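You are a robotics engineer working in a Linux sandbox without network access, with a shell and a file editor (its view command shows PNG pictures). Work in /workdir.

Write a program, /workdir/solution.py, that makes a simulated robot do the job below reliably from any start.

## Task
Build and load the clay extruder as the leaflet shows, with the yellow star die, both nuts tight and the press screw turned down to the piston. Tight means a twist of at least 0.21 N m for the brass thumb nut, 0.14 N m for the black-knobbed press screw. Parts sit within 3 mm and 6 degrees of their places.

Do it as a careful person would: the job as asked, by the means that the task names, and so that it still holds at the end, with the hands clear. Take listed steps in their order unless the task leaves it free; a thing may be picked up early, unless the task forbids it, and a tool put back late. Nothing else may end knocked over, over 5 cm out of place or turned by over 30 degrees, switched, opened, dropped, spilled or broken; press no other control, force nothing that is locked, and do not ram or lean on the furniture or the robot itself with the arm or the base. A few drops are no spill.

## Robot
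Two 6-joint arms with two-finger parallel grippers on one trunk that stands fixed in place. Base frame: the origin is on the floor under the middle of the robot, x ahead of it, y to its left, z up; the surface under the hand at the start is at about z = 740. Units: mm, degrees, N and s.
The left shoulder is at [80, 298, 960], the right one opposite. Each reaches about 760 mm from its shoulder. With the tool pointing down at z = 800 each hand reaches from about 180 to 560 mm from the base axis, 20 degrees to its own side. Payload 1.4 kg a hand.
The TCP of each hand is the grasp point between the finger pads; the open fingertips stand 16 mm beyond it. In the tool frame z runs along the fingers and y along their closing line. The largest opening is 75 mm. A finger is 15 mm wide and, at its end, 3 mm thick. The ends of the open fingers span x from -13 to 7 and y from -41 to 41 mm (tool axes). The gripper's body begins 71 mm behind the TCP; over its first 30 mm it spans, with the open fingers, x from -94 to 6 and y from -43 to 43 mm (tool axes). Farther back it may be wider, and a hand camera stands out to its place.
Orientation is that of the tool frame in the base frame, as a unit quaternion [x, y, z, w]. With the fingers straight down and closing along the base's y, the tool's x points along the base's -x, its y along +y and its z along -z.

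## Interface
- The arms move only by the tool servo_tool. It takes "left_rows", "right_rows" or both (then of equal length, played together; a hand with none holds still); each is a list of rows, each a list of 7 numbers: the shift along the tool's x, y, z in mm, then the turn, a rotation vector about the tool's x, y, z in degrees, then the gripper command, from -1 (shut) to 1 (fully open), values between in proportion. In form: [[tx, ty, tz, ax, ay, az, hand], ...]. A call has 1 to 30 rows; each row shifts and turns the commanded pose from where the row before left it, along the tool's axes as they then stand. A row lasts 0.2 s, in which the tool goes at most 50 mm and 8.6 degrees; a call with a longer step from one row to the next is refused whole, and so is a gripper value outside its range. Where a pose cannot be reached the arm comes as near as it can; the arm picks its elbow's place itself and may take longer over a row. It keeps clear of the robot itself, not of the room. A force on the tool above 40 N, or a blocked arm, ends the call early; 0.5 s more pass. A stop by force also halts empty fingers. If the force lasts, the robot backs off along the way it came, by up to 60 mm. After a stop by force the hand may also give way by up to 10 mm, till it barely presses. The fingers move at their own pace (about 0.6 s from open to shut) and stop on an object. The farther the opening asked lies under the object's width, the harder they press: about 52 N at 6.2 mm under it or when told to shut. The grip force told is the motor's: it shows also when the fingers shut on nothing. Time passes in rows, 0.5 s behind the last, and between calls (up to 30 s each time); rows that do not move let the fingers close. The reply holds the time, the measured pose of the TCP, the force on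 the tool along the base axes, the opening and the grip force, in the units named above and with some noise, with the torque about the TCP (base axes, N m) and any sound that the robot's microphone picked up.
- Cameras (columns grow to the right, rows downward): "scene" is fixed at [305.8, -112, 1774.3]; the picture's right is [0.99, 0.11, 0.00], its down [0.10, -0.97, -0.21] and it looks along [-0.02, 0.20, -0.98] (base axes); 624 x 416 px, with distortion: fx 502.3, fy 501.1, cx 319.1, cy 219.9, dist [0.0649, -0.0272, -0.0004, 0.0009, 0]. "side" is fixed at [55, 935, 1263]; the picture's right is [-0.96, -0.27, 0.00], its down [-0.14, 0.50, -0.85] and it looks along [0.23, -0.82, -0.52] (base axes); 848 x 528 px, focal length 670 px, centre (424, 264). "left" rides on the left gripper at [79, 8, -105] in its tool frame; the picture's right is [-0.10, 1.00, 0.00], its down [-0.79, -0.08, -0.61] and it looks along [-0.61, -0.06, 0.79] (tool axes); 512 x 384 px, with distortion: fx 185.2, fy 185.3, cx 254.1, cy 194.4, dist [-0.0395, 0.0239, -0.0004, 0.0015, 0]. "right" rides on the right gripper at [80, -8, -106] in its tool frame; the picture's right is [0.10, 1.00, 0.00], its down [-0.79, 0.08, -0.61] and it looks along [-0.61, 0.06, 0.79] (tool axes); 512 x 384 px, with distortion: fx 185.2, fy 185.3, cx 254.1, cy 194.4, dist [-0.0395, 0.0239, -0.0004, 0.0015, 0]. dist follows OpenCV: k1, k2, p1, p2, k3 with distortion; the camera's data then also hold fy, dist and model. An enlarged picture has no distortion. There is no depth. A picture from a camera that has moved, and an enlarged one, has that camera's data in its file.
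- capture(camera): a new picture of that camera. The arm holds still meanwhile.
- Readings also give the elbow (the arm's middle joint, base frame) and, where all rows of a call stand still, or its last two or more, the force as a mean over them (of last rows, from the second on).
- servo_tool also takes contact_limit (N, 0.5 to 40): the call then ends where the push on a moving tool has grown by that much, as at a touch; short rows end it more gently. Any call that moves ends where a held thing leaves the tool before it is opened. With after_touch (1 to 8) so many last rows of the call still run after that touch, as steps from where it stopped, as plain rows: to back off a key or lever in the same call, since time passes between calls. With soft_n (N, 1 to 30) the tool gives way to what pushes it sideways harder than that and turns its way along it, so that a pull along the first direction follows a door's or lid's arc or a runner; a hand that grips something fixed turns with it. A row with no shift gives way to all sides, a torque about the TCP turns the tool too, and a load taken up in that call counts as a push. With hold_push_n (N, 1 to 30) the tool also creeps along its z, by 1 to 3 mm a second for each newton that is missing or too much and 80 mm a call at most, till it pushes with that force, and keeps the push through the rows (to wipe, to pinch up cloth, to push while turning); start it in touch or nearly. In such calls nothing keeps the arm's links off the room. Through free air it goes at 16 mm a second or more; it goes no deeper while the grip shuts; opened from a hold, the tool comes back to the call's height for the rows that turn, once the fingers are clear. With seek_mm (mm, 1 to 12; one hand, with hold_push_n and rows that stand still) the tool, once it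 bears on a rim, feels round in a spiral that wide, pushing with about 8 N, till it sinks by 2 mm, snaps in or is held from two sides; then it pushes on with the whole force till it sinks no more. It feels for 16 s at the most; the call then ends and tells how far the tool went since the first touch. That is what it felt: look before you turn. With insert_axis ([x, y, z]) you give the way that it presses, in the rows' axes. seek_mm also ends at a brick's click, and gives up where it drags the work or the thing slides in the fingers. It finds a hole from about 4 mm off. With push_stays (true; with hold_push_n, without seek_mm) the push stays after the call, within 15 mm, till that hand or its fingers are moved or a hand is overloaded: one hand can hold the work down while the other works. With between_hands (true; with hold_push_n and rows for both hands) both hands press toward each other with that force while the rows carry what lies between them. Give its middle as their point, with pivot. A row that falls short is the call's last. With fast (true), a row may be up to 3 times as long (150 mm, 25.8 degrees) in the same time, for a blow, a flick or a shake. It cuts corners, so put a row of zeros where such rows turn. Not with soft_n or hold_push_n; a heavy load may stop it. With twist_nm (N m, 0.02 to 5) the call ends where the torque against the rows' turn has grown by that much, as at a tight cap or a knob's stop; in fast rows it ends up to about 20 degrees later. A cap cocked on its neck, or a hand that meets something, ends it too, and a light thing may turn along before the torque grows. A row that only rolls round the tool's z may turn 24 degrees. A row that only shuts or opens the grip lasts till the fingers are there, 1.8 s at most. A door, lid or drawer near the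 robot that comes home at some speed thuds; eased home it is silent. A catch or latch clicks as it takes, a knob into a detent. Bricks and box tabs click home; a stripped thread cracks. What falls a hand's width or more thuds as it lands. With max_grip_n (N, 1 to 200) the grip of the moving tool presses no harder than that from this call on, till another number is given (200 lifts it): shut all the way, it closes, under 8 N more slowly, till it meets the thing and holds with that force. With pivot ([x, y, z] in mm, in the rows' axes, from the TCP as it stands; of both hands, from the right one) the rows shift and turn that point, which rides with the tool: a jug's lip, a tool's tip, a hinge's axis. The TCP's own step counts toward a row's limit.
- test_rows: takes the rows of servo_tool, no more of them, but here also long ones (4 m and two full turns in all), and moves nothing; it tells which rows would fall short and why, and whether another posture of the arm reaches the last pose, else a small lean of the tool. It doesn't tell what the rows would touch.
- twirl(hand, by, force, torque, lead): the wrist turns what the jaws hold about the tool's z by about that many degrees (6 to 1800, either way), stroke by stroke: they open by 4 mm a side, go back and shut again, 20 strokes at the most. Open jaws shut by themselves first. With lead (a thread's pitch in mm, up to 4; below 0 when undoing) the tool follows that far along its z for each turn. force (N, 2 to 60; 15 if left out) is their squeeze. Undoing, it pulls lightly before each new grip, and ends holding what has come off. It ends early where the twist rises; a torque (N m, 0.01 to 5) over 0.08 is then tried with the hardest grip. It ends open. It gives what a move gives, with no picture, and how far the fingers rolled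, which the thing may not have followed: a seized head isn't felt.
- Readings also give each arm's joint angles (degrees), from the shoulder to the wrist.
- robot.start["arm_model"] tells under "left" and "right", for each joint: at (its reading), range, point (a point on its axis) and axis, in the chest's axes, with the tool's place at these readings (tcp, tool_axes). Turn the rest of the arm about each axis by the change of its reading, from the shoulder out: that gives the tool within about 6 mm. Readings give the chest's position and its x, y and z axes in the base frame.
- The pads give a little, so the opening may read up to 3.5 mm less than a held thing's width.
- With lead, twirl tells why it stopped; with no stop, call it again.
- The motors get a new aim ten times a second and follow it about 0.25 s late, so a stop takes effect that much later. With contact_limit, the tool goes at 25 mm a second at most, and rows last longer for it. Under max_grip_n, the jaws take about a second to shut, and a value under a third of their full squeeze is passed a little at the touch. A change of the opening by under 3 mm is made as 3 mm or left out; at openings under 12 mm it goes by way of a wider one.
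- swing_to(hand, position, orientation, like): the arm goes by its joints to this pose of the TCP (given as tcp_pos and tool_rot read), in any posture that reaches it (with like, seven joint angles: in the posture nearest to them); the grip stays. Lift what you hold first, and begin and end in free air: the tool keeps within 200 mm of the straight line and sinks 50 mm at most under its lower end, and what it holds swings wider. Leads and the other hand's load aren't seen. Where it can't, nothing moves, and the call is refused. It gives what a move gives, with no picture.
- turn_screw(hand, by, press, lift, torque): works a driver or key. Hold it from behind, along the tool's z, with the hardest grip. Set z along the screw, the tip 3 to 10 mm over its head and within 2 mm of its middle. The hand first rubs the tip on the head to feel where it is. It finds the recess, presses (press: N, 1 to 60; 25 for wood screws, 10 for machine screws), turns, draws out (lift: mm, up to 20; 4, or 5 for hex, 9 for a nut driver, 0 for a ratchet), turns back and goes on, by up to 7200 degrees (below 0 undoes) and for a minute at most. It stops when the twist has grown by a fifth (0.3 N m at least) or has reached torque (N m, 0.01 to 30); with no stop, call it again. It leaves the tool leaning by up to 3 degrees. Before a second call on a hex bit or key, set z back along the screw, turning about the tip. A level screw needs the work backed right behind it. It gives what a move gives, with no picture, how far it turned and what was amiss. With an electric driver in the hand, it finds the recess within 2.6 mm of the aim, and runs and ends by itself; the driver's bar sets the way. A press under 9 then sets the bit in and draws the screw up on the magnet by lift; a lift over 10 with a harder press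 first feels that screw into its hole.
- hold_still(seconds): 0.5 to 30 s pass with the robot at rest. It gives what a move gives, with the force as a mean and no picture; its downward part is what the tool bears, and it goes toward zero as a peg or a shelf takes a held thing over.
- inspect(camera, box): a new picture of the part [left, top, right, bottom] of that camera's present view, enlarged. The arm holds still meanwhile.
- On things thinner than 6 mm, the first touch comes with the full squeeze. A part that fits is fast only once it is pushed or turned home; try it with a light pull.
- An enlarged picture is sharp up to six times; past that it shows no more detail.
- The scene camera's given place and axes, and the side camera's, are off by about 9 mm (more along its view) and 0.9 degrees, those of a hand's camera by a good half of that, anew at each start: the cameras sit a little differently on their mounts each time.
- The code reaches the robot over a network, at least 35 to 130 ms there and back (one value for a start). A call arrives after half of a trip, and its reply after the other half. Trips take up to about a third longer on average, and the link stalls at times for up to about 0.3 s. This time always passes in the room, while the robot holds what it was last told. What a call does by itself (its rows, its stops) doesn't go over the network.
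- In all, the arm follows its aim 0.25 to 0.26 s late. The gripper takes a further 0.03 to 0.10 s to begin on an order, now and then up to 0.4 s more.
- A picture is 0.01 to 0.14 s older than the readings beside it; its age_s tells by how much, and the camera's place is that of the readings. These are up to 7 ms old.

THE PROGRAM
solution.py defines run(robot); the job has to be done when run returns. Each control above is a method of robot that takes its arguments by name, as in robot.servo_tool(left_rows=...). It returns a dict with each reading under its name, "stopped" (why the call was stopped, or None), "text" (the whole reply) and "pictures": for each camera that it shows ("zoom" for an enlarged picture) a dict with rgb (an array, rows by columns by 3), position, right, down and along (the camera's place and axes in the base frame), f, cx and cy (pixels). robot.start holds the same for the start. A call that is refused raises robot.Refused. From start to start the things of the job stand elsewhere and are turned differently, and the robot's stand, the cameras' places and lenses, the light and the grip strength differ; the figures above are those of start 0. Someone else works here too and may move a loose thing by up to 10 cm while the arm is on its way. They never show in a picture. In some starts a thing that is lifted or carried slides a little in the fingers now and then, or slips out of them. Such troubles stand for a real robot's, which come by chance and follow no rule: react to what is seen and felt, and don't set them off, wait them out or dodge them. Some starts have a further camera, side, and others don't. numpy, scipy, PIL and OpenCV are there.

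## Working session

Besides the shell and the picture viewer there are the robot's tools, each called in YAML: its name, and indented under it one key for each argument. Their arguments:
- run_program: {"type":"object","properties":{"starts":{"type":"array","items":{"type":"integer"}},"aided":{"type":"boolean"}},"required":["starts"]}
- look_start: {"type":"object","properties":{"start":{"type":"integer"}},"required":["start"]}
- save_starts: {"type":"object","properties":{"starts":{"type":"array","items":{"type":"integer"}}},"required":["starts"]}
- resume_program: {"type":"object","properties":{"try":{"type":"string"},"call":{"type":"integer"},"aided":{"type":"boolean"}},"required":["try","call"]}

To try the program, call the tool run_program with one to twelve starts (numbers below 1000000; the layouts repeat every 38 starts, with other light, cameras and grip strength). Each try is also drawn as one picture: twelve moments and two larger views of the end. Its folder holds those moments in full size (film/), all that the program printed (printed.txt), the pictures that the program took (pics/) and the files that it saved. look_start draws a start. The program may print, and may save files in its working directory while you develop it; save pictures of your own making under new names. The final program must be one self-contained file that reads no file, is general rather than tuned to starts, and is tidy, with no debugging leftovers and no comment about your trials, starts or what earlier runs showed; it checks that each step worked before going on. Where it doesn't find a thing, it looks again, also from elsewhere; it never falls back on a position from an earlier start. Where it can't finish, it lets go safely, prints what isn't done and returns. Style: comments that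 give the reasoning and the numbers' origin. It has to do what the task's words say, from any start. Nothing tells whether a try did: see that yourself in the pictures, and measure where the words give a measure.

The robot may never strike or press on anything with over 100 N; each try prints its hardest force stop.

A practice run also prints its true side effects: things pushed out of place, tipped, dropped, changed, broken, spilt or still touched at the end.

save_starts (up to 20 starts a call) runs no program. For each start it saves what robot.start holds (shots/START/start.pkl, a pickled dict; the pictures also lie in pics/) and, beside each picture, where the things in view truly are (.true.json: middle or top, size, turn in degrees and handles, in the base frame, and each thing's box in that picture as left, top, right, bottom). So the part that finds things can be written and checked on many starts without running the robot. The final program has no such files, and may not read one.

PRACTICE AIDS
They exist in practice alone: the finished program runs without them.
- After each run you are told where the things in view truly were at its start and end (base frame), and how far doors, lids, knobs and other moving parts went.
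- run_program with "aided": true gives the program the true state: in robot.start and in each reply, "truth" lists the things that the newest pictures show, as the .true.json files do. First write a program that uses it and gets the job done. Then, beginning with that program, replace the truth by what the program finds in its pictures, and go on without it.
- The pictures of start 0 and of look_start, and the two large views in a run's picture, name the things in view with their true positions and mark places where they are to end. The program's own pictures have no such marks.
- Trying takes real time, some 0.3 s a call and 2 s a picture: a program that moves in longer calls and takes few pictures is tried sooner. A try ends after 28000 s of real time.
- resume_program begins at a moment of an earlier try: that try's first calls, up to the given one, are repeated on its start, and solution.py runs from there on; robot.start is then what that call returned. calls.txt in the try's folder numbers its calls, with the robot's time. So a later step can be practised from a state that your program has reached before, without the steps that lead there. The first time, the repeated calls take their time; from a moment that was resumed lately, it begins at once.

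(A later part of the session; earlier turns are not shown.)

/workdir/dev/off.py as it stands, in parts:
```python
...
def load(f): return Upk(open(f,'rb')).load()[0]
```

```bash
cd /workdir; cat src/80_job.py
```

```text
# -------------------------------------------------------------------- the job

class Job:
    def __init__(self, robot):
        self.robot = robot
        self.arms = [Arm(robot, name) for name in SHOULDERS]
        self.fixtures = [Thing(PLATFORM), Thing(Shape(Box(400, 900, 700, 905, x=600)))]
        self.loose, self.built = [], []

    def things(self, but=None):
        return [t for t in (*self.fixtures, *self.loose, *self.built) if t is not but]

    def travel(self, arm, goal, margin=20):
        path = free_path(arm, goal, [GROUND, *self.things()], arm.held, margin)
        if len(path) == 1:
            arm.go(goal, pace=28 if arm.held else 42)
        else:
            arm.follow(path, pace=28 if arm.held else 42)

    def park(self, arm):
        """Swings the arm out to its side, clear of the other arm and of the scene camera's view."""
        goal = np.array([85 if arm.name == "left" else -85, -5, 12, -14, 0, 0])
        if abs(goal - arm.q).max() > 5:
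            self.travel(arm, goal)

    def only(self, arm):
        for other in self.arms:
            if other is not arm:
                self.park(other)

    def find_bench(self):
        for arm in sorted(self.arms, key=lambda arm: -abs(arm.tool[1, 3])):
            self.park(arm)
        self.scene_camera, self.base = find_bench(self.robot)
        self.fixtures = [Thing(Shape(BLOCK)), Thing(PLATFORM, self.base)]
        self.stand = Thing(STAND)
        self.built = [self.stand]
        for arm in self.arms:
            arm.model.given_shoulder = self.base @ SHOULDERS[arm.name]
            arm.model.update()

    def calibrate(self, arm):
        """Looks at the stand from postures that tell most about the arm's errors."""
        self.only(arm)
        random = np.random.default_rng(1)
        toward = -inv(arm.model.shoulder)[:2, 3]
        bearing = np.degrees(np.arctan2(*-toward[::-1]))
        stand = Shape(Box(48, 85, 0, ROD_TOP)).corners
        postures = []
        for q in random.uniform((bearing - 35, -10, -35, -50, -30, -80), (bearing + 35, 70, 55, 15, 30, 80), (2500, 6)):
            q[3] -= q[1] + q[2]
            seen = apply(inv(arm.model.frames(q, 0)[6] @ arm.model.mount), stand)
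            # The hand camera sees 54 degrees to the sides and 46 up; the fingers fill its lower part.
            if (room(q) > 10 and (abs(seen[:, 0]) < seen[:, 2]).all() and norm(seen.mean(0)) < 520
                    and (abs(seen[:, 1] + .25 * seen[:, 2]) < .6 * seen[:, 2]).all()):
                postures.append((q, gap(arm, q, [GROUND, *self.things()], enough=80), arm.model.camera(q, 0)[1]))
        for attempt in range(14):
            known = len(arm.model.records)
            if known >= 8:
                return
            margin = 35 if known else 75    # before the first picture the hand may be 40 mm off

            def worth(posture):
                q, room_left, slopes = posture
                gain = np.linalg.slogdet(arm.model.REST + slopes @ arm.model.cov @ slopes.T)[1]
                return gain - abs(q - arm.q).max() / 50 - 100 * (room_left < margin)

            q = postures.pop(int(np.argmax([worth(p) for p in postures])))[0]
            self.travel(arm, q, margin=30 if known else 60)
            sight = arm.look(self.loose, None, Shape(Box(75, 110, 0, ROD_TOP + 20)).corners)
            found = sight.find_camera(wide=known < 4)
            if found.score > .4 and found.count > 30:
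                gained = np.linalg.inv(found.cov) - np.linalg.inv(sight.doubt)
                arm.model.learn(arm.q, arm.trail, found.pose, gained)
        raise Setback(f"the {arm.name} camera does not find the stand")

    def route(self, part, step):
        """The first leg of the cheapest way to the seat, and the free spot where it ends if not there."""
        kind, things = part.kind, self.things(part)
        starts = [Site(arm, kind, part.place, self.lift_for(part.place), things) for arm in self.arms]
        seat = self.stand.place @ step.spot @ shift(z=step.release)
        ends = [Site(arm, kind, seat, max(ROD_TOP + 14 - step.release, 25), things, free=True) for arm in self.arms]
        best, least = None, 40
        for start, end in zip(starts, ends):
            if leg := best_leg(start, end, least):
                best, least = (leg, None), leg.cost
        detour = None
        for place in self.free_spots(part, things) if least > 14 else ():
            stops = [Site(arm, kind, place, HOVER, things) for arm in self.arms]
            for start, stop in zip(starts, stops):
                if first := best_leg(start, stop, least - 9):
                    for again, end in zip(stops, ends):
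                        if second := best_leg(again, end, least - 8 - first.cost):
                            best, least = (first, place), first.cost + second.cost + 8
                    detour = min(detour or (np.inf,), (first.cost + lean(place) / 10, first, place), key=lambda d: d[0])
        if best or detour:
            return best or detour[1:]
        raise Setback(f"no grip takes the {kind.name} to its place")

    def lift_for(self, place):
        """How far a part must be lifted before it may be carried off."""
        over_stand = (abs(apply(inv(self.stand.place), place[:3, 3])[:2]) < STAND.high[:2]).all()
        return max(HOVER, (ROD_TOP + 10 - place[2, 3]) * over_stand)

    def free_spots(self, part, things):
        """Places on the board, well clear of all else, where a part could be laid down."""
        kind = part.kind
        rests = [] if kind is SCREW else [Rz(yaw) for yaw in range(0, 1 if kind.round else 180, 45)]
        if kind.round and lean(part.place) > 45:
            rests += [Rz(yaw) @ kind.side for yaw in range(0, 180 if kind.two_ended else 360, 45)]
        for rest in rests:
            rest = settled(kind, shift(-120) @ rest, self.stand)
            for x, y in product((-160, -120, -80, -10, 60), range(-270, 271, 60)):
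                place = shift(*(x, y) - apply(rest, kind.head)[:2]) @ rest
                skin = apply(place, kind.shape.skin[::3])
                if (BOARD.distance(skin * (1, 1, 0) - (0, 0, 6)).max() < -5
                        and clearance(np.c_[skin, 0 * skin[:, 0]], things) > 18):
                    yield place

    def slide(self, arm, T, stride=25):
        """Takes the tool straight to T, in strides that each correct the one before."""
        start = arm.tool
        n = int(np.ceil(norm((T - start)[:3, 3]) / stride))
        for k in range(1, n + 1):
            arm.go(arm.joints(shift(z=(start[2, 3] - T[2, 3]) * (1 - k / n)) @ T), pace=12)

    def look_at(self, arm, thing, margin=12):
        return arm.look(self.things(), thing.surround(margin))

    def measure(self, arm, part):
        """Measures a loose part with the hand's camera."""
        sight = self.look_at(arm, part, 20)
        doubt = carried(spread(6, 6, 1, .5, .5, 6), inv(pose(part.place[:3, :3])))
        found = sight.find(part.shape, part.place, doubt, part, wide=True)
        if found.score < .25:
            raise Setback(f"the {part.kind.name} is not where it was")
        part.place = part.kind.squared(found.pose)

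    def pick(self, part, leg):
        arm, kind = leg.arm, part.kind
        self.only(arm)
        arm.opening = min(75, kind.width + 24)
        self.travel(arm, arm.joints(shift(z=HOVER) @ leg.start))
        self.measure(arm, part)
        grips = part.place @ kind.turns @ kind.grips[leg.grip]
        tool = grips[norm((grips - leg.start)[:, :3, :3].reshape(-1, 9)).argmin()]
        q, things = arm.joints(tool), self.things(part)
        arm.opening = max((min(75, kind.width + extra) for extra in (18, 14, 10, 7)),
                          key=lambda w: min(gap(arm, q, things, w), (w - kind.width) / 2))
        self.slide(arm, shift(z=HOVER - 15) @ tool)
        arm.settle(shift(z=HOVER - 15) @ tool, (2.5, 2, 5))
        self.slide(arm, shift(z=1) @ tool, 15)
        arm.settle(tool, (2.5, 2, 1.3))
        before = arm.tool
        arm.grip(0, max_grip_n=kind.squeeze)
        if abs(arm.width - kind.width + 1) > 4:
            arm.grip(75)
            raise Setback(f"the fingers missed the {kind.name}")
        self.loose.remove(part)
        arm.held = part
        part.place = inv(before) @ part.place
        part.place[1, 3] -= apply(part.place, apply(kind.grips[leg.grip], (0, 0, 10)) * (0, 0, 1))[1]
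        arm.gripped = part.place
        self.slide(arm, shift(z=HOVER) @ tool, HOVER)

    def check_hand(self, arm):
        """Measures how the part sits in the fingers, since it may have slid or dropped."""
        part, tool = arm.held, arm.tool
        if abs(arm.width - part.kind.width + 1) > 4:
            arm.held = None
            raise Setback(f"the {part.kind.name} slipped out of the fingers")
        seen = Thing(part.shape, tool @ part.place)
        sight = arm.look([*self.things(), seen], seen.surround(8))
        sight.doubt = spread(.1, .03)
        # A round part may roll a little between the pads as they close, but it keeps its height.
        doubt = carried(spread(.4, 1, .4, .7, 1.5, .8), inv(arm.gripped) @ shift(z=10))
        along = np.cross(inv(arm.gripped)[:3, 1], (0, 0, 1))
        doubt[:3, :3] += np.outer(along, along) * (1.5 if part.kind.round else .5) ** 2
        found = sight.find(part.shape, tool @ arm.gripped, doubt, seen, wide=True)
        part.place = inv(tool) @ found.pose

    def find_seat(self, arm, step):
        """Where the held part has to go, measured from where the hand is now."""
        held = Thing(arm.held.shape, arm.tool @ arm.held.place)
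        near = Thing(Shape(Box(35, 75, step.entry - 10, step.entry)), self.stand.place)
        sight = arm.look([*self.things(), held], None, near.surround(0))
        found = sight.find(STAND, self.stand.place, spread(1, 1, .2, .05, .05, .5), self.stand)
        if found.score < .4:
            raise Setback("the stand is not where it was")
        for part in self.built[1:]:
            part.place = found.pose @ inv(self.stand.place) @ part.place
        self.stand.place = found.pose
        seat = found.pose @ step.spot
        sight.doubt = carried(found.cov, inv(sight.camera) @ found.pose)
        for part in self.built[1:]:
            if part.kind is step.into:
                part.place = sight.find(part.shape, part.place, spread(.7, .7, .15, .1, .1, .4), part).pose
                seat[:3, 3] += seat[:3, :2] @ (inv(seat) @ part.place)[:2, 3]
        return seat

    def aim(self, arm, planned, place):
        """The tool pose near the planned one that brings the held part to the place."""
        part = arm.held
        would = inv(place) @ planned @ part.place
        alike = 360 / len(part.kind.turns)
        yaw = heading(would) if part.kind.round else round(heading(would) / alike) * alike
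        return place @ Rz(yaw) @ inv(part.place)

    def set_down(self, leg, place):
        arm, part = leg.arm, leg.arm.held
        self.travel(arm, arm.joints(shift(z=HOVER) @ leg.end))
        self.check_hand(arm)
        tool = self.aim(arm, leg.end, place)
        self.slide(arm, shift(z=4) @ tool)
        arm.follow([arm.joints(shift(z=-2) @ tool)], pace=4)
        self.let_go(arm)
        part.place = place
        self.loose.append(part)
        self.slide(arm, shift(z=HOVER) @ tool)

    def let_go(self, arm):
        """Opens only as far as there is room: between the rods, fingers would wedge and lift the stand."""
        part, arm.held = arm.held, None
        part.place = arm.tool @ part.place
        arm.relax()
        widths = [min(75, part.kind.width + extra) for extra in (12, 9, 6, 4.5, 3)]
        arm.grip(next((w for w in widths if gap(arm, arm.q, self.things(), w) > 2), widths[-1]))

    def feel_in(self, arm, planned, mouth, depth, reach=2.5):
        """Slides the held part to and fro over the mouth, pressing lightly, till it sinks in.

        The sweeps run along the arm's reach, each a little further to one side.
        """
        part, axes = arm.held, arm.axes_at(mouth)

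        def foot():
            return (inv(axes) @ arm.tool @ part.place)[:3, 3]

        def press(spot, drag, rows):
            tool = self.aim(arm, planned, pose(mouth[:3, :3], apply(axes, spot)))
            arm.bear(tool, axes[:3, :3] @ (drag, 0, -2.5), part.place[:3, 3], rows)
            say('  press', np.array(spot), drag, 'foot', foot(), 'turn', untwist(tool @ inv(arm.tool))[3:], np.array(arm.reply['ft_force']))
            return foot()[2] < -.62 * depth

        if foot()[2] < -.62 * depth or press((0, 0, -1), 0, 5):
            return
        drag, way = .6, -np.sign(foot()[0])
        for sweep, side in enumerate(np.array((0, 1, 1, -1, -1, 2, 2, -2, -2, 0)) * reach / 3):
            end = reach * min(1 + sweep / 4, 1.6)
            for push in range(3):
                if press((way * end, side, -1), way * drag, 5 if push == 0 else 3):
                    return
                if way * foot()[0] > .6 * end:
                    break
                drag = min(drag + .5, 3)
            drag, way = .7 * drag + .2, -way
        raise Setback(f"the {part.kind.name} does not go in")

    def insert(self, leg, step):
        arm, part = leg.arm, leg.arm.held
        top = max(ROD_TOP + 14, step.release + 25)
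        seat = self.stand.place @ step.spot

        def at(z):
            return self.aim(arm, leg.end, seat @ shift(z=z))

        def height():
            return (inv(seat) @ arm.tool @ part.place)[2, 3]

        def lower(z, force=0):
            for _ in range(12):
                before = height()
                to = max(z, before - 16)
                arm.bear(at(to), (0, 0, -force * (to == z)), part.place[:3, 3], int(abs(before - to) / 4) + 2)
                say('  lower', to, (inv(seat) @ arm.tool @ part.place)[:3, 3], np.array(arm.reply['ft_force']))
                if height() > to + (6 if to > z else 2):
                    self.feel_in(arm, leg.end, seat @ shift(z=height()), 2, 1.5)
                elif to == z:
                    return
            raise Setback(f"the {part.kind.name} jams")

        extra = next((dz for dz in (14, 7) if strain(arm.rough_joints(at(top + dz))) < 8), 0)
        self.travel(arm, arm.joints(at(top + extra)))
        self.check_hand(arm)
        seat = self.find_seat(arm, step)
        if top > step.entry + 20:
            arm.settle(at(top), (2.5, 1.5, 5), part.place)
            self.slide(arm, at(step.entry + 12))
            self.check_hand(arm)
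            seat = self.find_seat(arm, step)
        arm.settle(at(step.entry + 6), (2.5, .7, 4), part.place)
        self.feel_in(arm, leg.end, seat @ shift(z=step.entry), min(step.entry - step.release, 4))
        if step.entry > ROD_NECK > step.release:
            self.feel_in(arm, leg.end, seat @ shift(z=ROD_NECK), 4, 1.5)
        lower(step.release, 1.5 * (step.seat == step.release))
        if part.kind in (NUT, SCREW):
            return self.thread(arm, step, seat, leg)
        tool = arm.tool
        self.let_go(arm)
        self.built.append(part)
        part.place = shift(z=step.seat - (inv(seat) @ part.place)[2, 3]) @ part.place
        self.slide(arm, shift(z=25) @ tool)
        found = self.look_at(arm, part).find(part.shape, part.place, spread(1, 1, 1.5, 1, 1, 1), part, wide=True)
        say('placed', part.kind.name, arm.width, found.score, untwist(inv(self.stand.place) @ found.pose))
        self.slide(arm, shift(z=max(25, top - step.release - 10)) @ tool, 35)

    def thread(self, arm, step, seat, leg):
        part, kind = arm.held, step.kind
        place = arm.tool @ part.place
        place = shift(*place[:3, 3])
        site = Site(arm, kind, place @ shift(z=-5), 0, self.things(), free=True, play=12)
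        self.let_go(arm)
        self.built.append(part)
        part.place = place
        cost, grip, first = best_stroke(site, np.arange(len(kind.grips)), 8)
        say('STROKES', cost, untwist(kind.grips[grip] @ DOWN), first)
        headings = first - np.arange(17) * 7.5
        arm.opening = kind.width + 14

        def tools():
            return [shift(*part.place[:3, 3]) @ Rz(a) @ kind.grips[grip] for a in headings]

        def tell(tag, step):
            T = arm.tool @ inv(kind.grips[grip])
            w = arm.twist_on(T[:3, 3] + (0, 0, 10), step)
            say('   ', tag, T[:3, 3] - part.place[:3, 3], round(heading(T), 1), 'w', arm.width, arm.reply['grasp_force'], 'F', np.array(arm.reply['ft_force']), 'T', np.array(arm.reply['ft_torque']), 'trail', arm.trail, 'est', w)
            return w[5]

        self.slide(arm, shift(z=20) @ arm.tool)
        arm.go(arm.joints(shift(z=20) @ tools()[0]), pace=14)
        stalled = 0
        for stroke in range(40):
            sight = self.look_at(arm, part)
            found = sight.find(part.shape, part.place, spread(1.5, 1.5, 1.5, .3, .3, .1), part, wide=True)
            yoke = next(p for p in self.built[1:] if p.kind is YOKE)
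            part.place = shift(*found.pose[:3, 3])
            say('STROKE', stroke, 'seen', found.score, untwist(inv(seat) @ found.pose)[:3])
            if stalled: break
            if stroke == 0: arm.settle(tools()[0], (2, 2, 2.5), tries=2)
            arm.grip(0, max_grip_n=30)
            qs = [arm.joints(T) for T in tools()]
            try:
                arm.follow(qs[1:], pace=14, push=1.5 * (stroke < 3), twist_nm=.15)
                t = tell('end  ', 3 * (qs[-1] - qs[-2]))
            except Setback as e:
                say(e); tell('stop', np.zeros(6)); stalled = part.place[2, 3] < step.seat + 1.5
            arm.grip(kind.width + 14)
            arm.follow([q for q in qs[::-1] if q[5] > arm.q[5] + 2] or qs[:1], pace=14)
        checkpoint(self, 'threaded')
        arm.follow(qs[1:5], pace=14)
        arm.settle(tools()[4], (2, 2, 2.5), tries=2)
        arm.grip(0, max_grip_n=200)
        for k in range(1, 45):
            q = arm.joints(part.place @ Rz(headings[4] - 1.5 * k) @ kind.grips[grip])
            dq = q - arm.joints(part.place @ Rz(headings[4] - 1.5 * k + 10) @ kind.grips[grip])
            arm.send([arm.lead(q, dq)])
            if tell('tight', dq) > 2.5: break
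        arm.relax()
        arm.grip(kind.width + 14)
        self.slide(arm, shift(z=40) @ arm.tool)
```

```bash
cd /workdir; ls runs | tail -40 | tr '\n' ' '; cut -c1-200 runs/019_start2/log.txt | sed -n 18,150p
```

```text
008_start4 009_start0 009_start5 010_start5 011_start5 012_start0 012_start2 013_start0 013_start2 014_start0 014_start2 015_start0 015_start2 016_start0 017_start0 017_start2 017_start4 017_start5 018_start0 018_start2 018_start5 019_start0 019_start2 019_start5 020_start2 021_start2 022_start2 023_start2 024_start1 024_start10 024_start11 024_start13 024_start14 024_start15 024_start16 024_start18 024_start19 024_start3 024_start6 024_start7 [64 82s] ROUTE white tile left 4.5 [-1.31  0.   20.89  0.   -7.5   0.  ] None 0.1
[66 85s]   measure white tile [0.36 0.82 1.4 ] 0.19
[67 86s]     settled 0 [0.08 1.13 0.52 0.13 0.22 0.06]
[69 89s]     settled 0 [-0.26  0.21 -0.77  0.09  0.17 -0.05]
[73 96s] WEIGHT white tile 1.2
[75 100s]   hand 48.8 [-0.09 -0.14 -0.11 -0.03 -0.7  -0.06] foot [-0.35 -0.13 -0.09]
[77 100s]   seat [ 2.19 -0.8  -0.06 -0.15 -0.14  0.05] off [0. 0.]
[80 103s]     settled 3 [-0.68 -0.27  0.48  0.29 -0.1  -0.11]
[87 112s]   hand 48.8 [-0.02  0.04 -0.06  0.05 -0.03 -0.09] foot [-0.04  0.02 -0.05]
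[89 112s]   seat [ 0.93 -0.4  -0.39 -0.13 -0.12 -0.02] off [0. 0.]
[95 118s]     settled 6 [-0.15 -0.5   2.66 -0.3  -0.46 -0.04]
[96 120s]   press [ 0  0 -1] 0 foot [ 0.08 -0.14  0.62] turn [-0.23 -0.24 -0.03] [ 0.6 -0.8  4.1]
[97 121s]   press [-2.5  0.  -1. ] -0.6 foot [ 0.23 -0.67  1.33] turn [0.23 0.74 0.18] [ 3.  -2.4  0.8]
[98 122s]   press [-2.5  0.  -1. ] -1.1 foot [-3.5   0.98  0.82] turn [-0.02 -0.1  -0.01] [-1.   1.2  3.1]
[99 124s]   press [ 3.12  0.83 -1.  ] 0.97 foot [ 0.29  0.87 -1.62] turn [-0.27 -0.5  -0.17] [-4.5  0.5  1. ]
[100 125s]   lower 10 [0.57 0.12 9.81] [ 3.3 -1.4  1.1]
[104 129s] placed white tile 52.8 0.57 [ -0.     0.73  10.79  -0.05  -0.18 179.98]
[108 135s] TRUTH white catch tile [ 1.  1. 15.] 180.0 0
[108 135s] CHECKPOINT white tile
[108 135s] ROUTE die holder left 4.22 [ -1.     0.    18.95   0.   -30.     0.  ] None 0.66
[110 141s]   measure die holder [-1.62  2.41  0.44] 0.14
[111 142s]     settled 0 [-1.31  0.4   1.07  0.24  0.11  0.03]
[114 146s]     settled 1 [ 0.26 -0.53 -1.02 -0.06 -0.02 -0.28]
[118 152s] WEIGHT die holder 2.23
[121 161s]   hand 57.6 [-0.38 -0.01  0.12  0.35 -0.27 -0.11] foot [-0.46 -0.14  0.16]
[123 161s]   seat [ 0.6  -1.5   0.31 -0.16 -0.08  0.06] off [0. 0.]
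[124 163s]     settled 1 [ 0.15  0.6  -0.66  0.19 -0.07 -0.09]
[125 165s]   press [ 0  0 -1] 0 foot [-1.69  0.16 -0.5 ] turn [-0.14  0.05 -0.05] [ 2.9 -0.7  4.5]
[126 166s]   press [ 2.5  0.  -1. ] 0.6 foot [-0.4   0.53 -0.79] turn [-0.15 -0.06 -0.07] [-6.2  2.3 -0.6]
[127 168s]   press [ 2.5  0.  -1. ] 1.1 foot [ 0.47 -0.6  -7.77] turn [-0.38 -0.71  0.05] [ 1.1  0.4 -2.1]
[128 169s]   press [ 0  0 -1] 0 foot [-0.55  0.59  0.79] turn [-0.02  0.36  0.03] [ 2.3 -1.5  1.9]
[129 171s]   press [ 1.5  0.  -1. ] 0.6 foot [-0.72 -0.26  0.4 ] turn [-0.04  0.12  0.04] [-5.   1.6 -1.1]
[130 172s]   press [ 1.5  0.  -1. ] 1.1 foot [-0.55 -1.14 -0.03] turn [-0.13 -0.09  0.09] [-3.9  2.1  1.4]
[131 173s]   press [ 1.5  0.  -1. ] 1.6 foot [ 0.65  0.04 -0.11] turn [-0.08  0.12  0.04] [-0.5  0.9  1.6]
[132 175s]   press [-1.88  0.5  -1.  ] -1.67 foot [-2.32 -0.25 -6.01] turn [-0.01 -0.05  0.12] [ 0.4 -2.6 -2.7]
[133 176s]   lower 112.3 [ -0.6    1.34 112.59] [ 0.9  0.3 -1.7]
[134 178s]   lower 96.59 [-0.69  0.59 98.65] [ 0.6 -0.2 -0.6]
[135 180s]   lower 82.65 [ 0.2   0.   84.72] [ 0.5  0.1 -2.2]
[136 182s]   lower 68.72 [-0.18  0.22 70.51] [ 0.   0.1 -1.1]
[137 183s]   lower 54.51 [-0.17  0.47 57.26] [ 0.   0.6 -1.3]
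[138 185s]   lower 42 [ 1.31  0.73 41.76] [ 3.2 -1.   1. ]
[143 190s] placed die holder 69.6 0.71 [ -0.82   1.22  41.89  -0.08   0.11 -90.03]
[146 195s] TRUTH silver die holder [-1.  1. 48.] -90.0 0
[146 195s] CHECKPOINT die holder
[146 195s] ROUTE yellow star die left 4.03 [ -2.59   0.    23.     0.   -15.     0.  ] None 0.35
[148 198s]   measure yellow star die [-0.42 -1.46  1.08] 0.04
[149 200s]     settled 0 [ 0.94 -0.45 -1.48  0.07 -0.16  0.  ]
[155 206s]     settled 3 [ 0.32  0.18 -0.88  0.13  0.06 -0.01]
[159 212s] WEIGHT yellow star die 0.53
[161 216s]   hand 43.2 [-0.55 -0.1   0.06  0.06 -0.24 -0.02] foot [-0.65 -0.13  0.08]
[163 216s]   seat [ 1.64  0.64  0.23 -0.07 -0.13  0.08] off [-0.75  0.72]
[165 218s]     settled 2 [ 1.18 -0.54  0.26 -0.22 -0.15 -0.02]
[170 225s]   hand 43.2 [ 0.01  0.02 -0.03 -0.08 -0.16  0.03] foot [-0.06  0.06 -0.02]
[172 225s]   seat [ 1.16  0.74  0.13 -0.09 -0.17  0.05] off [-0.64  0.69]
[173 226s]     settled 1 [ 0.51 -0.5   1.05  0.   -0.   -0.1 ]
[174 228s]   press [ 0  0 -1] 0 foot [-2.36  0.02 -1.18] turn [-0.23 -0.43 -0.07] [-0.3 -0.6  4. ]
[175 229s]   press [ 2.5  0.  -1. ] 0.6 foot [ 0.21  1.48 -4.06] turn [-0.35 -0.59 -0.2 ] [-2.9  0.3  0.1]
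[176 230s]   lower 50 [ 0.72  1.41 49.81] [ 3.5 -1.7  1.5]
[180 234s] placed yellow star die 49.2 0.52 [ -0.32   1.89  50.17  -0.05   0.45 -44.79]
[183 239s] TRUTH silver die holder [ 0.  1. 48.] -90.0 0
[183 239s] TRUTH yellow star die [-1.  2. 56.] -45.0 0
[183 239s] TRUTH blue coil die [-145.    5.    6.] -90.0 0
[183 239s] TRUTH green strip die [-145. -155.    6.] -90.0 0
[183 239s] CHECKPOINT yellow star die
[183 239s] ROUTE barrel left 0.41 [ -2.59   0.    51.8    0.   -15.     0.  ] None 0.06
[185 242s]   measure barrel [ 1.14  1.51 -0.74] 0.02
[187 245s]     settled 1 [ 0.29 -1.51  0.24 -0.02 -0.19  0.01]
[190 248s]     settled 1 [ 0.24 -0.62 -0.41  0.23 -0.46 -0.05]
[194 255s] WEIGHT barrel 1.4
[196 260s]   hand 54.4 [-0.33 -0.18 -0.05  0.14  0.29 -0.05] foot [-0.08 -0.31 -0.1 ]
[198 260s]   seat [ 1.28 -1.58  0.28 -0.18 -0.09  0.03] off [-0.34  1.55]
[201 264s]     settled 3 [ 0.31 -0.12  1.45 -0.32  0.59 -0.26]
[206 270s]   hand 54.4 [ 0.06 -0.04 -0.01 -0.1   0.02  0.03] foot [ 0.08  0.06 -0.01]
[208 270s]   seat [ 1.07 -0.5   0.07 -0.15  0.02  0.16] off [-0.47  0.98]
[209 271s]     settled 1 [ 1.07 -0.23  0.   -0.06 -0.05 -0.02]
[210 273s]   press [ 0  0 -1] 0 foot [-2.42 -0.93 -5.78] turn [-0.26 -0.68  0.27] [-0.6 -1.  -0.2]
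[211 274s]   lower 54 [-2.15  0.39 53.65] [-0.1 -0.1  0.3]
[216 278s] placed barrel 67.2 0.68 [  -2.59    1.52   53.68   -0.34    0.53 -165.35]
[219 283s] TRUTH aluminium barrel [-2.  2. 84.] -165.0 0
[219 283s] CHECKPOINT barrel
[219 283s] ROUTE clay slug left 3.87 [ -2.59   0.    40.8    0.   -15.     0.  ] None 0.35
[221 288s]   measure clay slug [1.93 3.83 0.52] 0.11
[226 293s]     settled 4 [-0.2   0.82  3.57 -0.   -0.17  0.08]
[234 302s]     settled 6 [-6.86 -1.2  -7.76  0.22  1.55 -0.13]
[238 308s] WEIGHT clay slug 1.33
[240 313s]   hand 36.8 [ 1.67 -0.05 -0.13  0.41 -0.13 -0.17] foot [ 1.56 -0.43 -0.09]
[242 313s]   seat [ 1.39 -0.39  0.45 -0.2  -0.09  0.05] off [-2.55  2.24]
[245 317s]     settled 3 [ 0.69  0.29  3.95 -0.09 -0.06  0.2 ]
[248 320s]   hand 36.8 [-0.01  0.01 -0.01 -0.04  0.2   0.02] foot [ 0.15  0.05 -0.08]
[250 320s]   seat [ 1.25  0.39  0.26 -0.16 -0.07  0.03] off [-2.21  2.05]
[251 321s]     settled 1 [ 0.65 -0.67 -0.1   0.04 -0.08  0.02]
[252 323s]   press [ 0  0 -1] 0 foot [-2.92  0.27 -6.9 ] turn [-0.21 -0.63  0.01] [-0.3  0.5 -0.3]
[253 324s]   lower 92.5 [-1.58  1.43 90.44] [-3.   0.8 -0.6]
[258 328s] placed clay slug 49.6 0.56 [-4.23  3.5  62.63  0.61  0.5  45.06]
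[260 331s] TRUTH terracotta clay slug [-2.  3. 83.] 45.0 0
[260 331s] CHECKPOINT clay slug
[260 331s] ROUTE piston left 3.56 [ -2.59   0.    30.3    0.   -15.     0.  ] None 0.33
[262 335s]   measure piston [-0.21  2.32  0.02] 0.12
[264 338s]     settled 1 [-0.73 -0.66 -0.25  0.03 -1.29 -0.21]
[266 341s]     settled 0 [ 0.1  -0.91 -0.    0.08 -0.28 -0.01]
[271 349s] WEIGHT piston 0.26
[273 354s]   hand 37.2 [-1.14 -0.12  0.14 -0.03 -0.02  0.01] foot [-1.15 -0.1   0.15]
[275 354s]   seat [ 1.68 -0.22  0.23 -0.19 -0.07 -0.01] off [-2.   2.4]
[277 356s]     settled 2 [ 1.6   0.01 -1.01  0.06  0.12 -0.17]
[280 359s]   hand 37.2 [ 0.06  0.01 -0.02  0.1  -0.01 -0.03] foot [ 0.05 -0.04 -0.02]
[282 359s]   seat [ 1.07 -0.06 -0.22 -0.14 -0.02 -0.05] off [-1.69  2.16]
[284 362s]     settled 2 [ 0.19  0.57  0.54  0.2   0.18 -0.06]
[285 363s]   press [ 0  0 -1] 0 foot [-2.56 -0.21 -0.54] turn [ 0.04 -0.59  0.02] [-0.3  0.1  4.1]
[286 365s]   press [ 2.5  0.  -1. ] 0.6 foot [-0.8  -0.09 -6.82] turn [-0.29 -1.21  0.09] [-2.8  1.2  0.3]
[287 366s]   lower 103 [  0.4    0.52 103.35] [ 3.8 -1.5  0.8]
[292 371s] placed piston 50.4 0.5 [ -1.59   3.01 102.94   0.03   0.   135.02]
[293 373s] TRUTH black piston [ -2.   3. 115.] 135.0 0
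[293 373s] CHECKPOINT piston
[293 373s] ROUTE spacer left 1.27 [ -2.59   0.    64.8    0.   -15.     0.  ] None 0.2
[295 376s]   measure spacer [1.   2.74 0.14] 0.22
[299 380s]     settled 3 [ 0.15 -0.76 -0.96 -0.29 -0.69 -0.06]
[302 384s]     settled 1 [-0.88  1.41 -0.72 -0.2   0.1   0.12]
[306 390s] WEIGHT spacer 1.29
[308 394s]   hand 15.2 [-0.35 -0.08  0.09  0.11  0.37 -0.04] foot [ 0.06 -0.21 -0.01]
[310 394s]   seat [ 1.33  0.57 -0.11 -0.09  0.02  0.07] off [0. 0.]
[313 398s]     settled 3 [ 1.13 -0.16  0.19  0.63  0.   -0.09]
[314 399s]   press [ 0  0 -1] 0 foot [-2.95 -0.42  0.4 ] turn [ 0.39 -0.32  0.09] [ 1.4 -0.7  7.1]
[315 401s]   press [ 2.5  0.  -1. ] 0.6 foot [ 0.34  0.12 -5.16] turn [ 0.16 -0.88  0.04] [ 0.8 -0.3 -0.1]
[316 402s]   press [ 0  0 -1] 0 foot [ -1.33  -0.16 -10.12] turn [-0.11 -1.04  0.12] [ 4.2 -1.4 -0.2]
[317 404s]   lower 108.18 [ -0.84   0.49 107.97] [ 3.1 -1.1  0.4]
[318 406s]   lower 91.97 [-0.45  0.28 92.3 ] [ 2.7 -0.9  0.6]
[319 408s]   lower 76.3 [-0.58 -0.14 73.57] [-2.8  1.1 -0.4]
[320 409s]   lower 57.57 [-0.6   0.49 56.47] [-1.2  0.2 -0.6]
[321 410s]   lower 54 [-0.2  -0.05 54.58] [1.8 0.  3.1]
[326 415s] placed spacer 28.0 0.71 [   0.05   57.48   54.54   -0.32    0.4  -104.95]
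[329 420s] TRUTH steel spacer tube [ 0. 57. 91.] -105.0 0
[329 420s] TRUTH steel spacer tube [ 55. 230.  37.] -90.0 0
[329 420s] CHECKPOINT spacer
```

View /workdir/start0/pics/000_side.png

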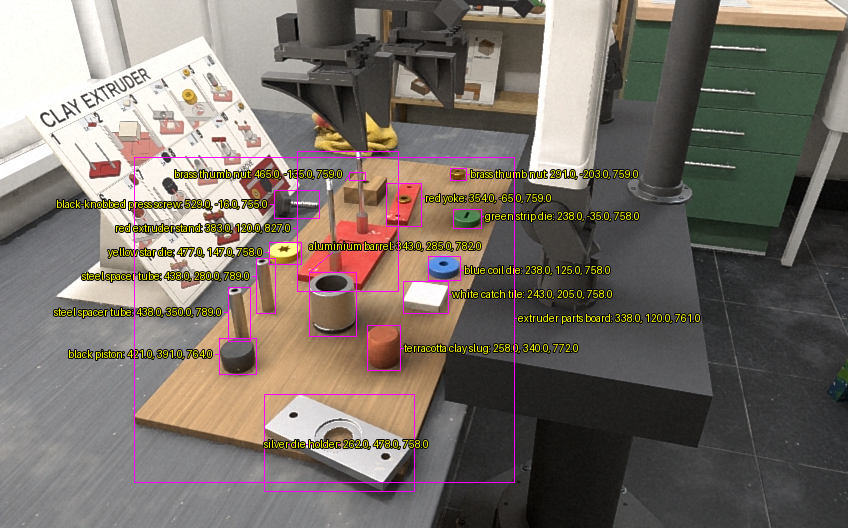

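```bash
cd /workdir; cut -c1-170 runs/019_start2/log.txt | sed -n 151,215p; ls pics | head -30; cat dev/t_exp4.py | head -50; ls runs/019_start2 runs/023_start2
```

```text
[329 420s] ROUTE spacer left 1.52 [ -3.83   0.    64.92   0.   -22.5    0.  ] None 0.14
[331 422s]   measure spacer [0.38 1.82 0.18] 0.29
[332 424s]     settled 0 [-0.4  -0.54  1.17 -0.05  0.1  -0.01]
[334 426s]     settled 0 [ 0.88 -0.38 -0.26  0.01 -0.28  0.11]
[338 433s] WEIGHT spacer 0.69
[340 436s]   hand 15.2 [-0.26 -0.08  0.1   0.06  0.42 -0.03] foot [ 0.19 -0.16 -0.05]
[342 436s]   seat [ 1.18  0.63  0.29 -0.02  0.05  0.11] off [0. 0.]
[345 439s]     settled 3 [ 0.21  0.23  2.9   0.02  0.21 -0.08]
[346 441s]   press [ 0  0 -1] 0 foot [-0.88 -0.75 -4.46] turn [ 0.07 -0.3   0.09] [-1.6  1.  -0.6]
[347 443s]   press [ 0  0 -1] 0 foot [-0.88 -0.31 -9.13] turn [-0.04 -0.56 -0.07] [ 3.4 -3.5  0.5]
[348 444s]   lower 109.17 [ -0.79   0.02 110.94] [ 2.5 -1.9  2.1]
[349 446s]   lower 94.94 [-0.48 -0.62 98.05] [-0.5 -0.1  0.6]
[350 448s]   lower 82.05 [-0.01 -0.76 87.02] [ 0.3 -0.5  0.8]
[351 450s]   lower 71.02 [ 0.3  -0.43 73.81] [ 0.6 -0.3  0.4]
[352 452s]   lower 57.81 [ 0.01 -1.05 60.41] [-0.2 -0.3  0.8]
[353 453s]   lower 54 [ 0.42 -0.07 53.98] [-3.3  2.2  0.3]
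[358 457s] placed spacer 28.0 0.56 [   0.49  -56.9    54.95   -0.01    0.16 -119.78]
[361 462s] TRUTH steel spacer tube [ 0. 57. 91.] -105.0 0
[361 462s] TRUTH steel spacer tube [  0. -57.  91.] -120.0 0
[361 462s] CHECKPOINT spacer
[361 462s] ROUTE yoke left 1.87 [ 17.41   0.    18.8    0.   -15.     0.  ] None 0.04
[363 464s]   measure yoke [ 0.6  -1.58  1.46] 0.18
[364 466s]     settled 0 [-0.95  0.38 -1.92 -0.07  0.44  0.1 ]
[371 474s]     settled 4 [-0.35  0.32 -0.02 -0.06  0.41  0.03]
[376 482s] WEIGHT yoke 4.22
[378 486s]   hand 35.6 [-0.09  0.04 -0.02 -0.15  0.24  0.32] foot [-0.04  0.2  -0.11]
[380 486s]   seat [ 1.09  0.61  0.28 -0.02  0.06  0.19] off [0. 0.]
[385 492s]     settled 5 [-0.26  0.44 -0.3  -0.16 -0.79  0.16]
[386 494s]   press [ 0  0 -1] 0 foot [ -0.73   0.25 -10.62] turn [-0.49 -1.25  0.04] [ 4.5 -1.3 -3.6]
[387 495s]   press [ 0  0 -1] 0 foot [-0.59  0.38  0.42] turn [-0.17 -0.65  0.03] [ 5.2 -3.1  1.2]
[388 497s]   press [ 1.5  0.  -1. ] 0.6 foot [ 1.09 -0.29 -0.42] turn [ 0.27  0.11 -0.16] [-4.4  2.1 -4.1]
[389 498s]   press [-1.88  0.5  -1.  ] -0.62 foot [-0.8  -0.75 -2.45] turn [0.22 0.09 0.12] [ 0.6  0.  -4.2]
[390 500s]   press [-1.88  0.5  -1.  ] -1.12 foot [-1.74 -0.43 -1.57] turn [ 0.14 -0.1   0.13] [ 0.4  0.5 -4.9]
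[391 501s]   press [ 2.25  0.5  -1.  ] 0.98 foot [ 0.96  0.33 -5.16] turn [-0.25 -1.16 -0.05] [ 1.6 -0.4 -2.4]
[392 502s]   lower 128 [  0.06  -0.07 129.24] [ 4.3 -1.3 -1.8]
[397 506s] placed yoke 47.6 0.66 [  0.67   0.62 128.93   0.53  -0.32 -90.  ]
[398 507s] TRUTH red yoke [  0.   0. 136.] -90.0 0
[398 507s] CHECKPOINT yoke
[398 507s] ROUTE thumb nut left 1.19 [ -6.09   0.    21.29   0.   -37.5    0.  ] None 0.01
[400 512s]   measure thumb nut [ 0.25 -2.8   1.82] 0.06
[405 516s]     settled 4 [ 1.77  0.64  2.68  0.25 -0.16 -0.04]
[409 522s]     settled 2 [-0.15  0.35  0.97 -0.12  0.51 -0.1 ]
[414 529s] WEIGHT thumb nut 0.9
[416 535s]   hand 27.2 [-2.27 -0.26  1.1   0.13 -0.13 -0.14] foot [-2.31 -0.32  1.12]
[418 535s]   seat [ 1.11  2.82  0.01 -0.01  0.12  0.17] off [0. 0.]
[424 541s]     settled 6 [-1.98 -0.43 -4.12  0.04 -0.86  0.02]
[426 542s]   hand 27.2 [ 0.   -0.02 -0.01  0.06 -0.04 -0.06] foot [-0.01 -0.05 -0.01]
[428 542s]   seat [ 0.52  1.19  0.29 -0.03  0.15 -0.09] off [0. 0.]
[433 548s]     settled 5 [-0.43  0.06  0.08  0.93 -1.    0.14]
[434 550s]   press [ 0  0 -1] 0 foot [-3.47  0.18 -1.05] turn [ 0.09 -0.98  0.04] [ 1.6 -0.9  4.6]
[435 551s]   press [ 2.5  0.  -1. ] 0.6 foot [ 2.1  -0.53 -5.96] turn [ 0.   -0.98  0.14] [-1.7  0.  -2.3]
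[436 552s]   lower 146.5 [  2.02  -1.26 145.58] [ 4.3 -1.  -0.6]
[436 552s] ARC -89.77 0.0 -187.5 145.58
[438 557s]     back [ -0.86   0.79 146.95] -0.3 w 28.4 10.4 F [-2.4  1.2  0.1] T [-0.03 -0.04  0.02] est [ 17.73 -12.29   6.29   2.51   4.47   2.89]
[438 557s]     start [ -0.86   0.79 146.95] -0.3 w 28.4 10.4 F [-2.4  1.2  0.1] T [-0.03 -0.04  0.02] est [ 17.73 -12.29   6.29   2.51   4.47   2.89]
[439 561s]     turn [ -2.03   1.45 145.79] -97.0 w 27.6 6.8 F [-2.6  0.2 -0.3] T [-0.02 -0.01  0.03] est [ 0.79  0.92 -1.86 -0.36 -0.25 -0.24]
[440 565s]     turn [  3.13   0.65 146.11] 173.6 w 27.6 6.3 F [-11.3   1.3   0.1] T [-0.11 -0.42 -0.04] est [18.58  1.25  5.11 -0.01  4.57 -2.72]
[444 573s] STROKE 0 187.5 dz -0.84 seen 0.67 [  2.49   1.28 146.69  -0.15   0.06   0.04]
[445 575s]     start [  3.22   0.26 146.18] -0.1 w 27.6 10.3 F [-0.6  1.1  0.8] T [0.05 0.05 0.05] est [ 8.56 -6.08  2.63  1.21  2.3   1.52]
[446 579s]     turn [  0.88   2.64 145.2 ] -96.9 w 27.6 10.6 F [-1.4 -0.6 -1. ] T [ 0.   -0.07  0.06] est [-0.55  0.63 -0.83 -0.24 -0.21 -0.19]
[447 583s]     turn [  6.3    2.96 144.71] 173.7 w 27.6 10.8 F [-11.2   1.   -0.2] T [-0.09 -0.45 -0.06] est [11.37  0.55  3.02 -0.01  2.95 -1.9 ]
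[451 591s] STROKE 1 375.0 dz -1.46 seen 0.69 [  4.38  -0.36 146.56  -0.11   0.09  -0.04]
[452 593s]     start [  4.6   -2.43 149.16] -0.2 w 27.2 10.9 F [0.6 0.5 0.6] T [0.01 0.07 0.  ] est [ 8.89 -6.01  2.21  1.3   2.44  1.6 ]
[453 597s]     turn [  1.48   3.76 147.43] -96.9 w 27.2 10.6 F [-3.2  0.9 -1.2] T [-0.1  -0.04  0.05] est [-1.35  0.53 -2.43 -0.34 -0.61 -0.13]
[454 601s]     turn [  8.79   4.87 146.61] 173.4 w 27.2 10.7 F [-14.2   2.6  -0.1] T [-0.09 -0.69 -0.15] est [ 6.55  0.08  0.59 -0.14  1.92 -1.25]
def run(robot):
    job = restore(robot); robot = ROB[0]; arm = job.arms[0]; data = []
    def still(tag, s=1.5):
        r = robot.hold_still(seconds=s); arm.read(r)
        say(tag, arm.tool[:3, 3], 'w', arm.width, arm.reply['grasp_force'], 'F', np.array(arm.reply['ft_force']), np.array(arm.reply['ft_torque']), 'trail', arm.q - arm.command)
        data.append((tag, arm.q.copy(), arm.command.copy(), arm.reply['ft_force'], arm.reply['ft_torque']))
        return r
    try:
        T = arm.tool; q = arm.q.copy(); lag = arm.lag.copy()
        print(still('loaded')['text'])
        c = arm.command.copy(); d = arm.joints(shift(z=-30) @ T) - q
        for k in range(2):
            arm.send([c + d * s for s in (.25, .5, .75, 1)]); still('loaded down')
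            arm.send([c + d * s for s in (.75, .5, .25, 0)]); still('loaded up')
        job.slide(arm, shift(z=-118) @ T); still('set')
        for w in (56, 53, 50):
            arm.grip(w); still('grip')
        arm.grip(53)
        job.slide(arm, T)
        for k in range(2):
            arm.send([c + d * s for s in (.25, .5, .75, 1)]); still('free down')
            arm.send([c + d * s for s in (.75, .5, .25, 0)]); still('free up')
        job.slide(arm, shift(z=60) @ T, 60)
        arm.opening = 0
        T = shift(-100, 130, 15.7) @ Rz(-20) @ DOWN
        job.loose = [p for p in job.loose]
        T = shift(-60, 60, 15.7) @ Rz(-20) @ DOWN
        job.travel(arm, arm.joints(shift(z=60) @ T)); job.slide(arm, shift(z=5) @ T); still('above')
        c = arm.command.copy(); q0 = arm.q.copy()
        d = (arm.joints(shift(z=-5) @ T) - arm.joints(shift(z=5) @ T))
        for s in (.5, 1, 2, 3, 4, 5, 6):
            a = arm.command.copy(); arm.send(np.linspace(a, c + d * s, 5)[1:]); still(f'press {s}')
        c2 = arm.command.copy()
        for j, amp in ((0, 2.5), (3, 5), (4, 5), (5, 10)):
            for s in (1, -1, 0):
                a = arm.command.copy(); arm.send(np.linspace(a, c2 + np.eye(6)[j] * s * amp, 5)[1:]); still(f'joint {j} {s}')
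        arm.send(np.linspace(arm.command, c - 3 * d, 12)[1:]); still('off')
    except Exception: say(traceback.format_exc())
    pickle.dump(data, open('data.pkl', 'wb'))
runs/019_start2:
calls.txt
ck_108.pkl
ck_146.pkl
ck_183.pkl
ck_219.pkl
ck_260.pkl
ck_293.pkl
ck_329.pkl
ck_361.pkl
ck_398.pkl
ck_64.pkl
film
film.png
fits
log.txt
pics
printed.txt
solution.py
survey.pkl

runs/023_start2:
calls.txt
film
film.png
log.txt
pics
printed.txt
solution.py
```

```bash
cd /workdir; cut -c1-230 runs/023_start2/log.txt | tail -62 | awk 'NR%2==0'; python3 - <<'E'
import json
for t in json.load(open('start0/pics/000_side.true.json')) if isinstance(json.load(open('start0/pics/000_side.true.json')),list) else json.load(open('start0/pics/000_side.true.json')).values(): 
    if 'screw' in str(t) or 'block' in str(t): print(t)
E
```

```text
[3 9s 4r] [ 30.  20. -10. -20. -35. -95.] miss [-0.01  0.02 -0.01 -0.33  0.09  0.08] []
[5 12s 6r] [  30.   20.  -10.   -7.  -35. -112.] miss [-0.1   0.02  0.29 -0.7   0.2   0.21] []
[7 20s 9r] [  30.   20.  -10.   -7.    0. -112.] miss [ 0.07 -0.18 -0.14 -0.42  0.19 -0.21] []
[10 31s 14r] [ 30.  20. -10.  -7.  35. 112.] miss [ 0.01  0.22 -0.39  0.23  0.23 -0.02] []
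[13 42s 20r] [  30.   20.  -10.  -30.  -60. -112.] miss [ 0.15  0.18  0.09  0.1  -0.   -0.21] []
[16 55s 26r] [ 30.  20. -10. -30.  60. 112.] miss [ 0.12  0.4  -0.29  0.1   0.22 -0.19] []
[18 65s 30r] [ 30.  20. -10.  -7.  60.   0.] miss [ 0.09 -0.42  0.21 -0.7  -0.02 -0.29] []
[20 75s 35r] [ 30.  20. -10. -90.  70.   0.] miss [ 0.1   0.1   0.21 -0.09 -0.06  0.3 ] []
[23 87s 40r] [  30.   20.  -10.  -90.   70. -100.] miss [-0.16  0.08  0.2   0.4   0.01 -0.18] []
[25 94s 43r] [  30.   10.   20. -150.   30.    0.] miss [-0.14  0.41 -0.32  0.11  0.32 -0.12] []Traceback (most recent call last):
  File "<stdin>", line 2, in <module>
FileNotFoundError: [Errno 2] No such file or directory: 'start0/pics/000_side.true.json'
```

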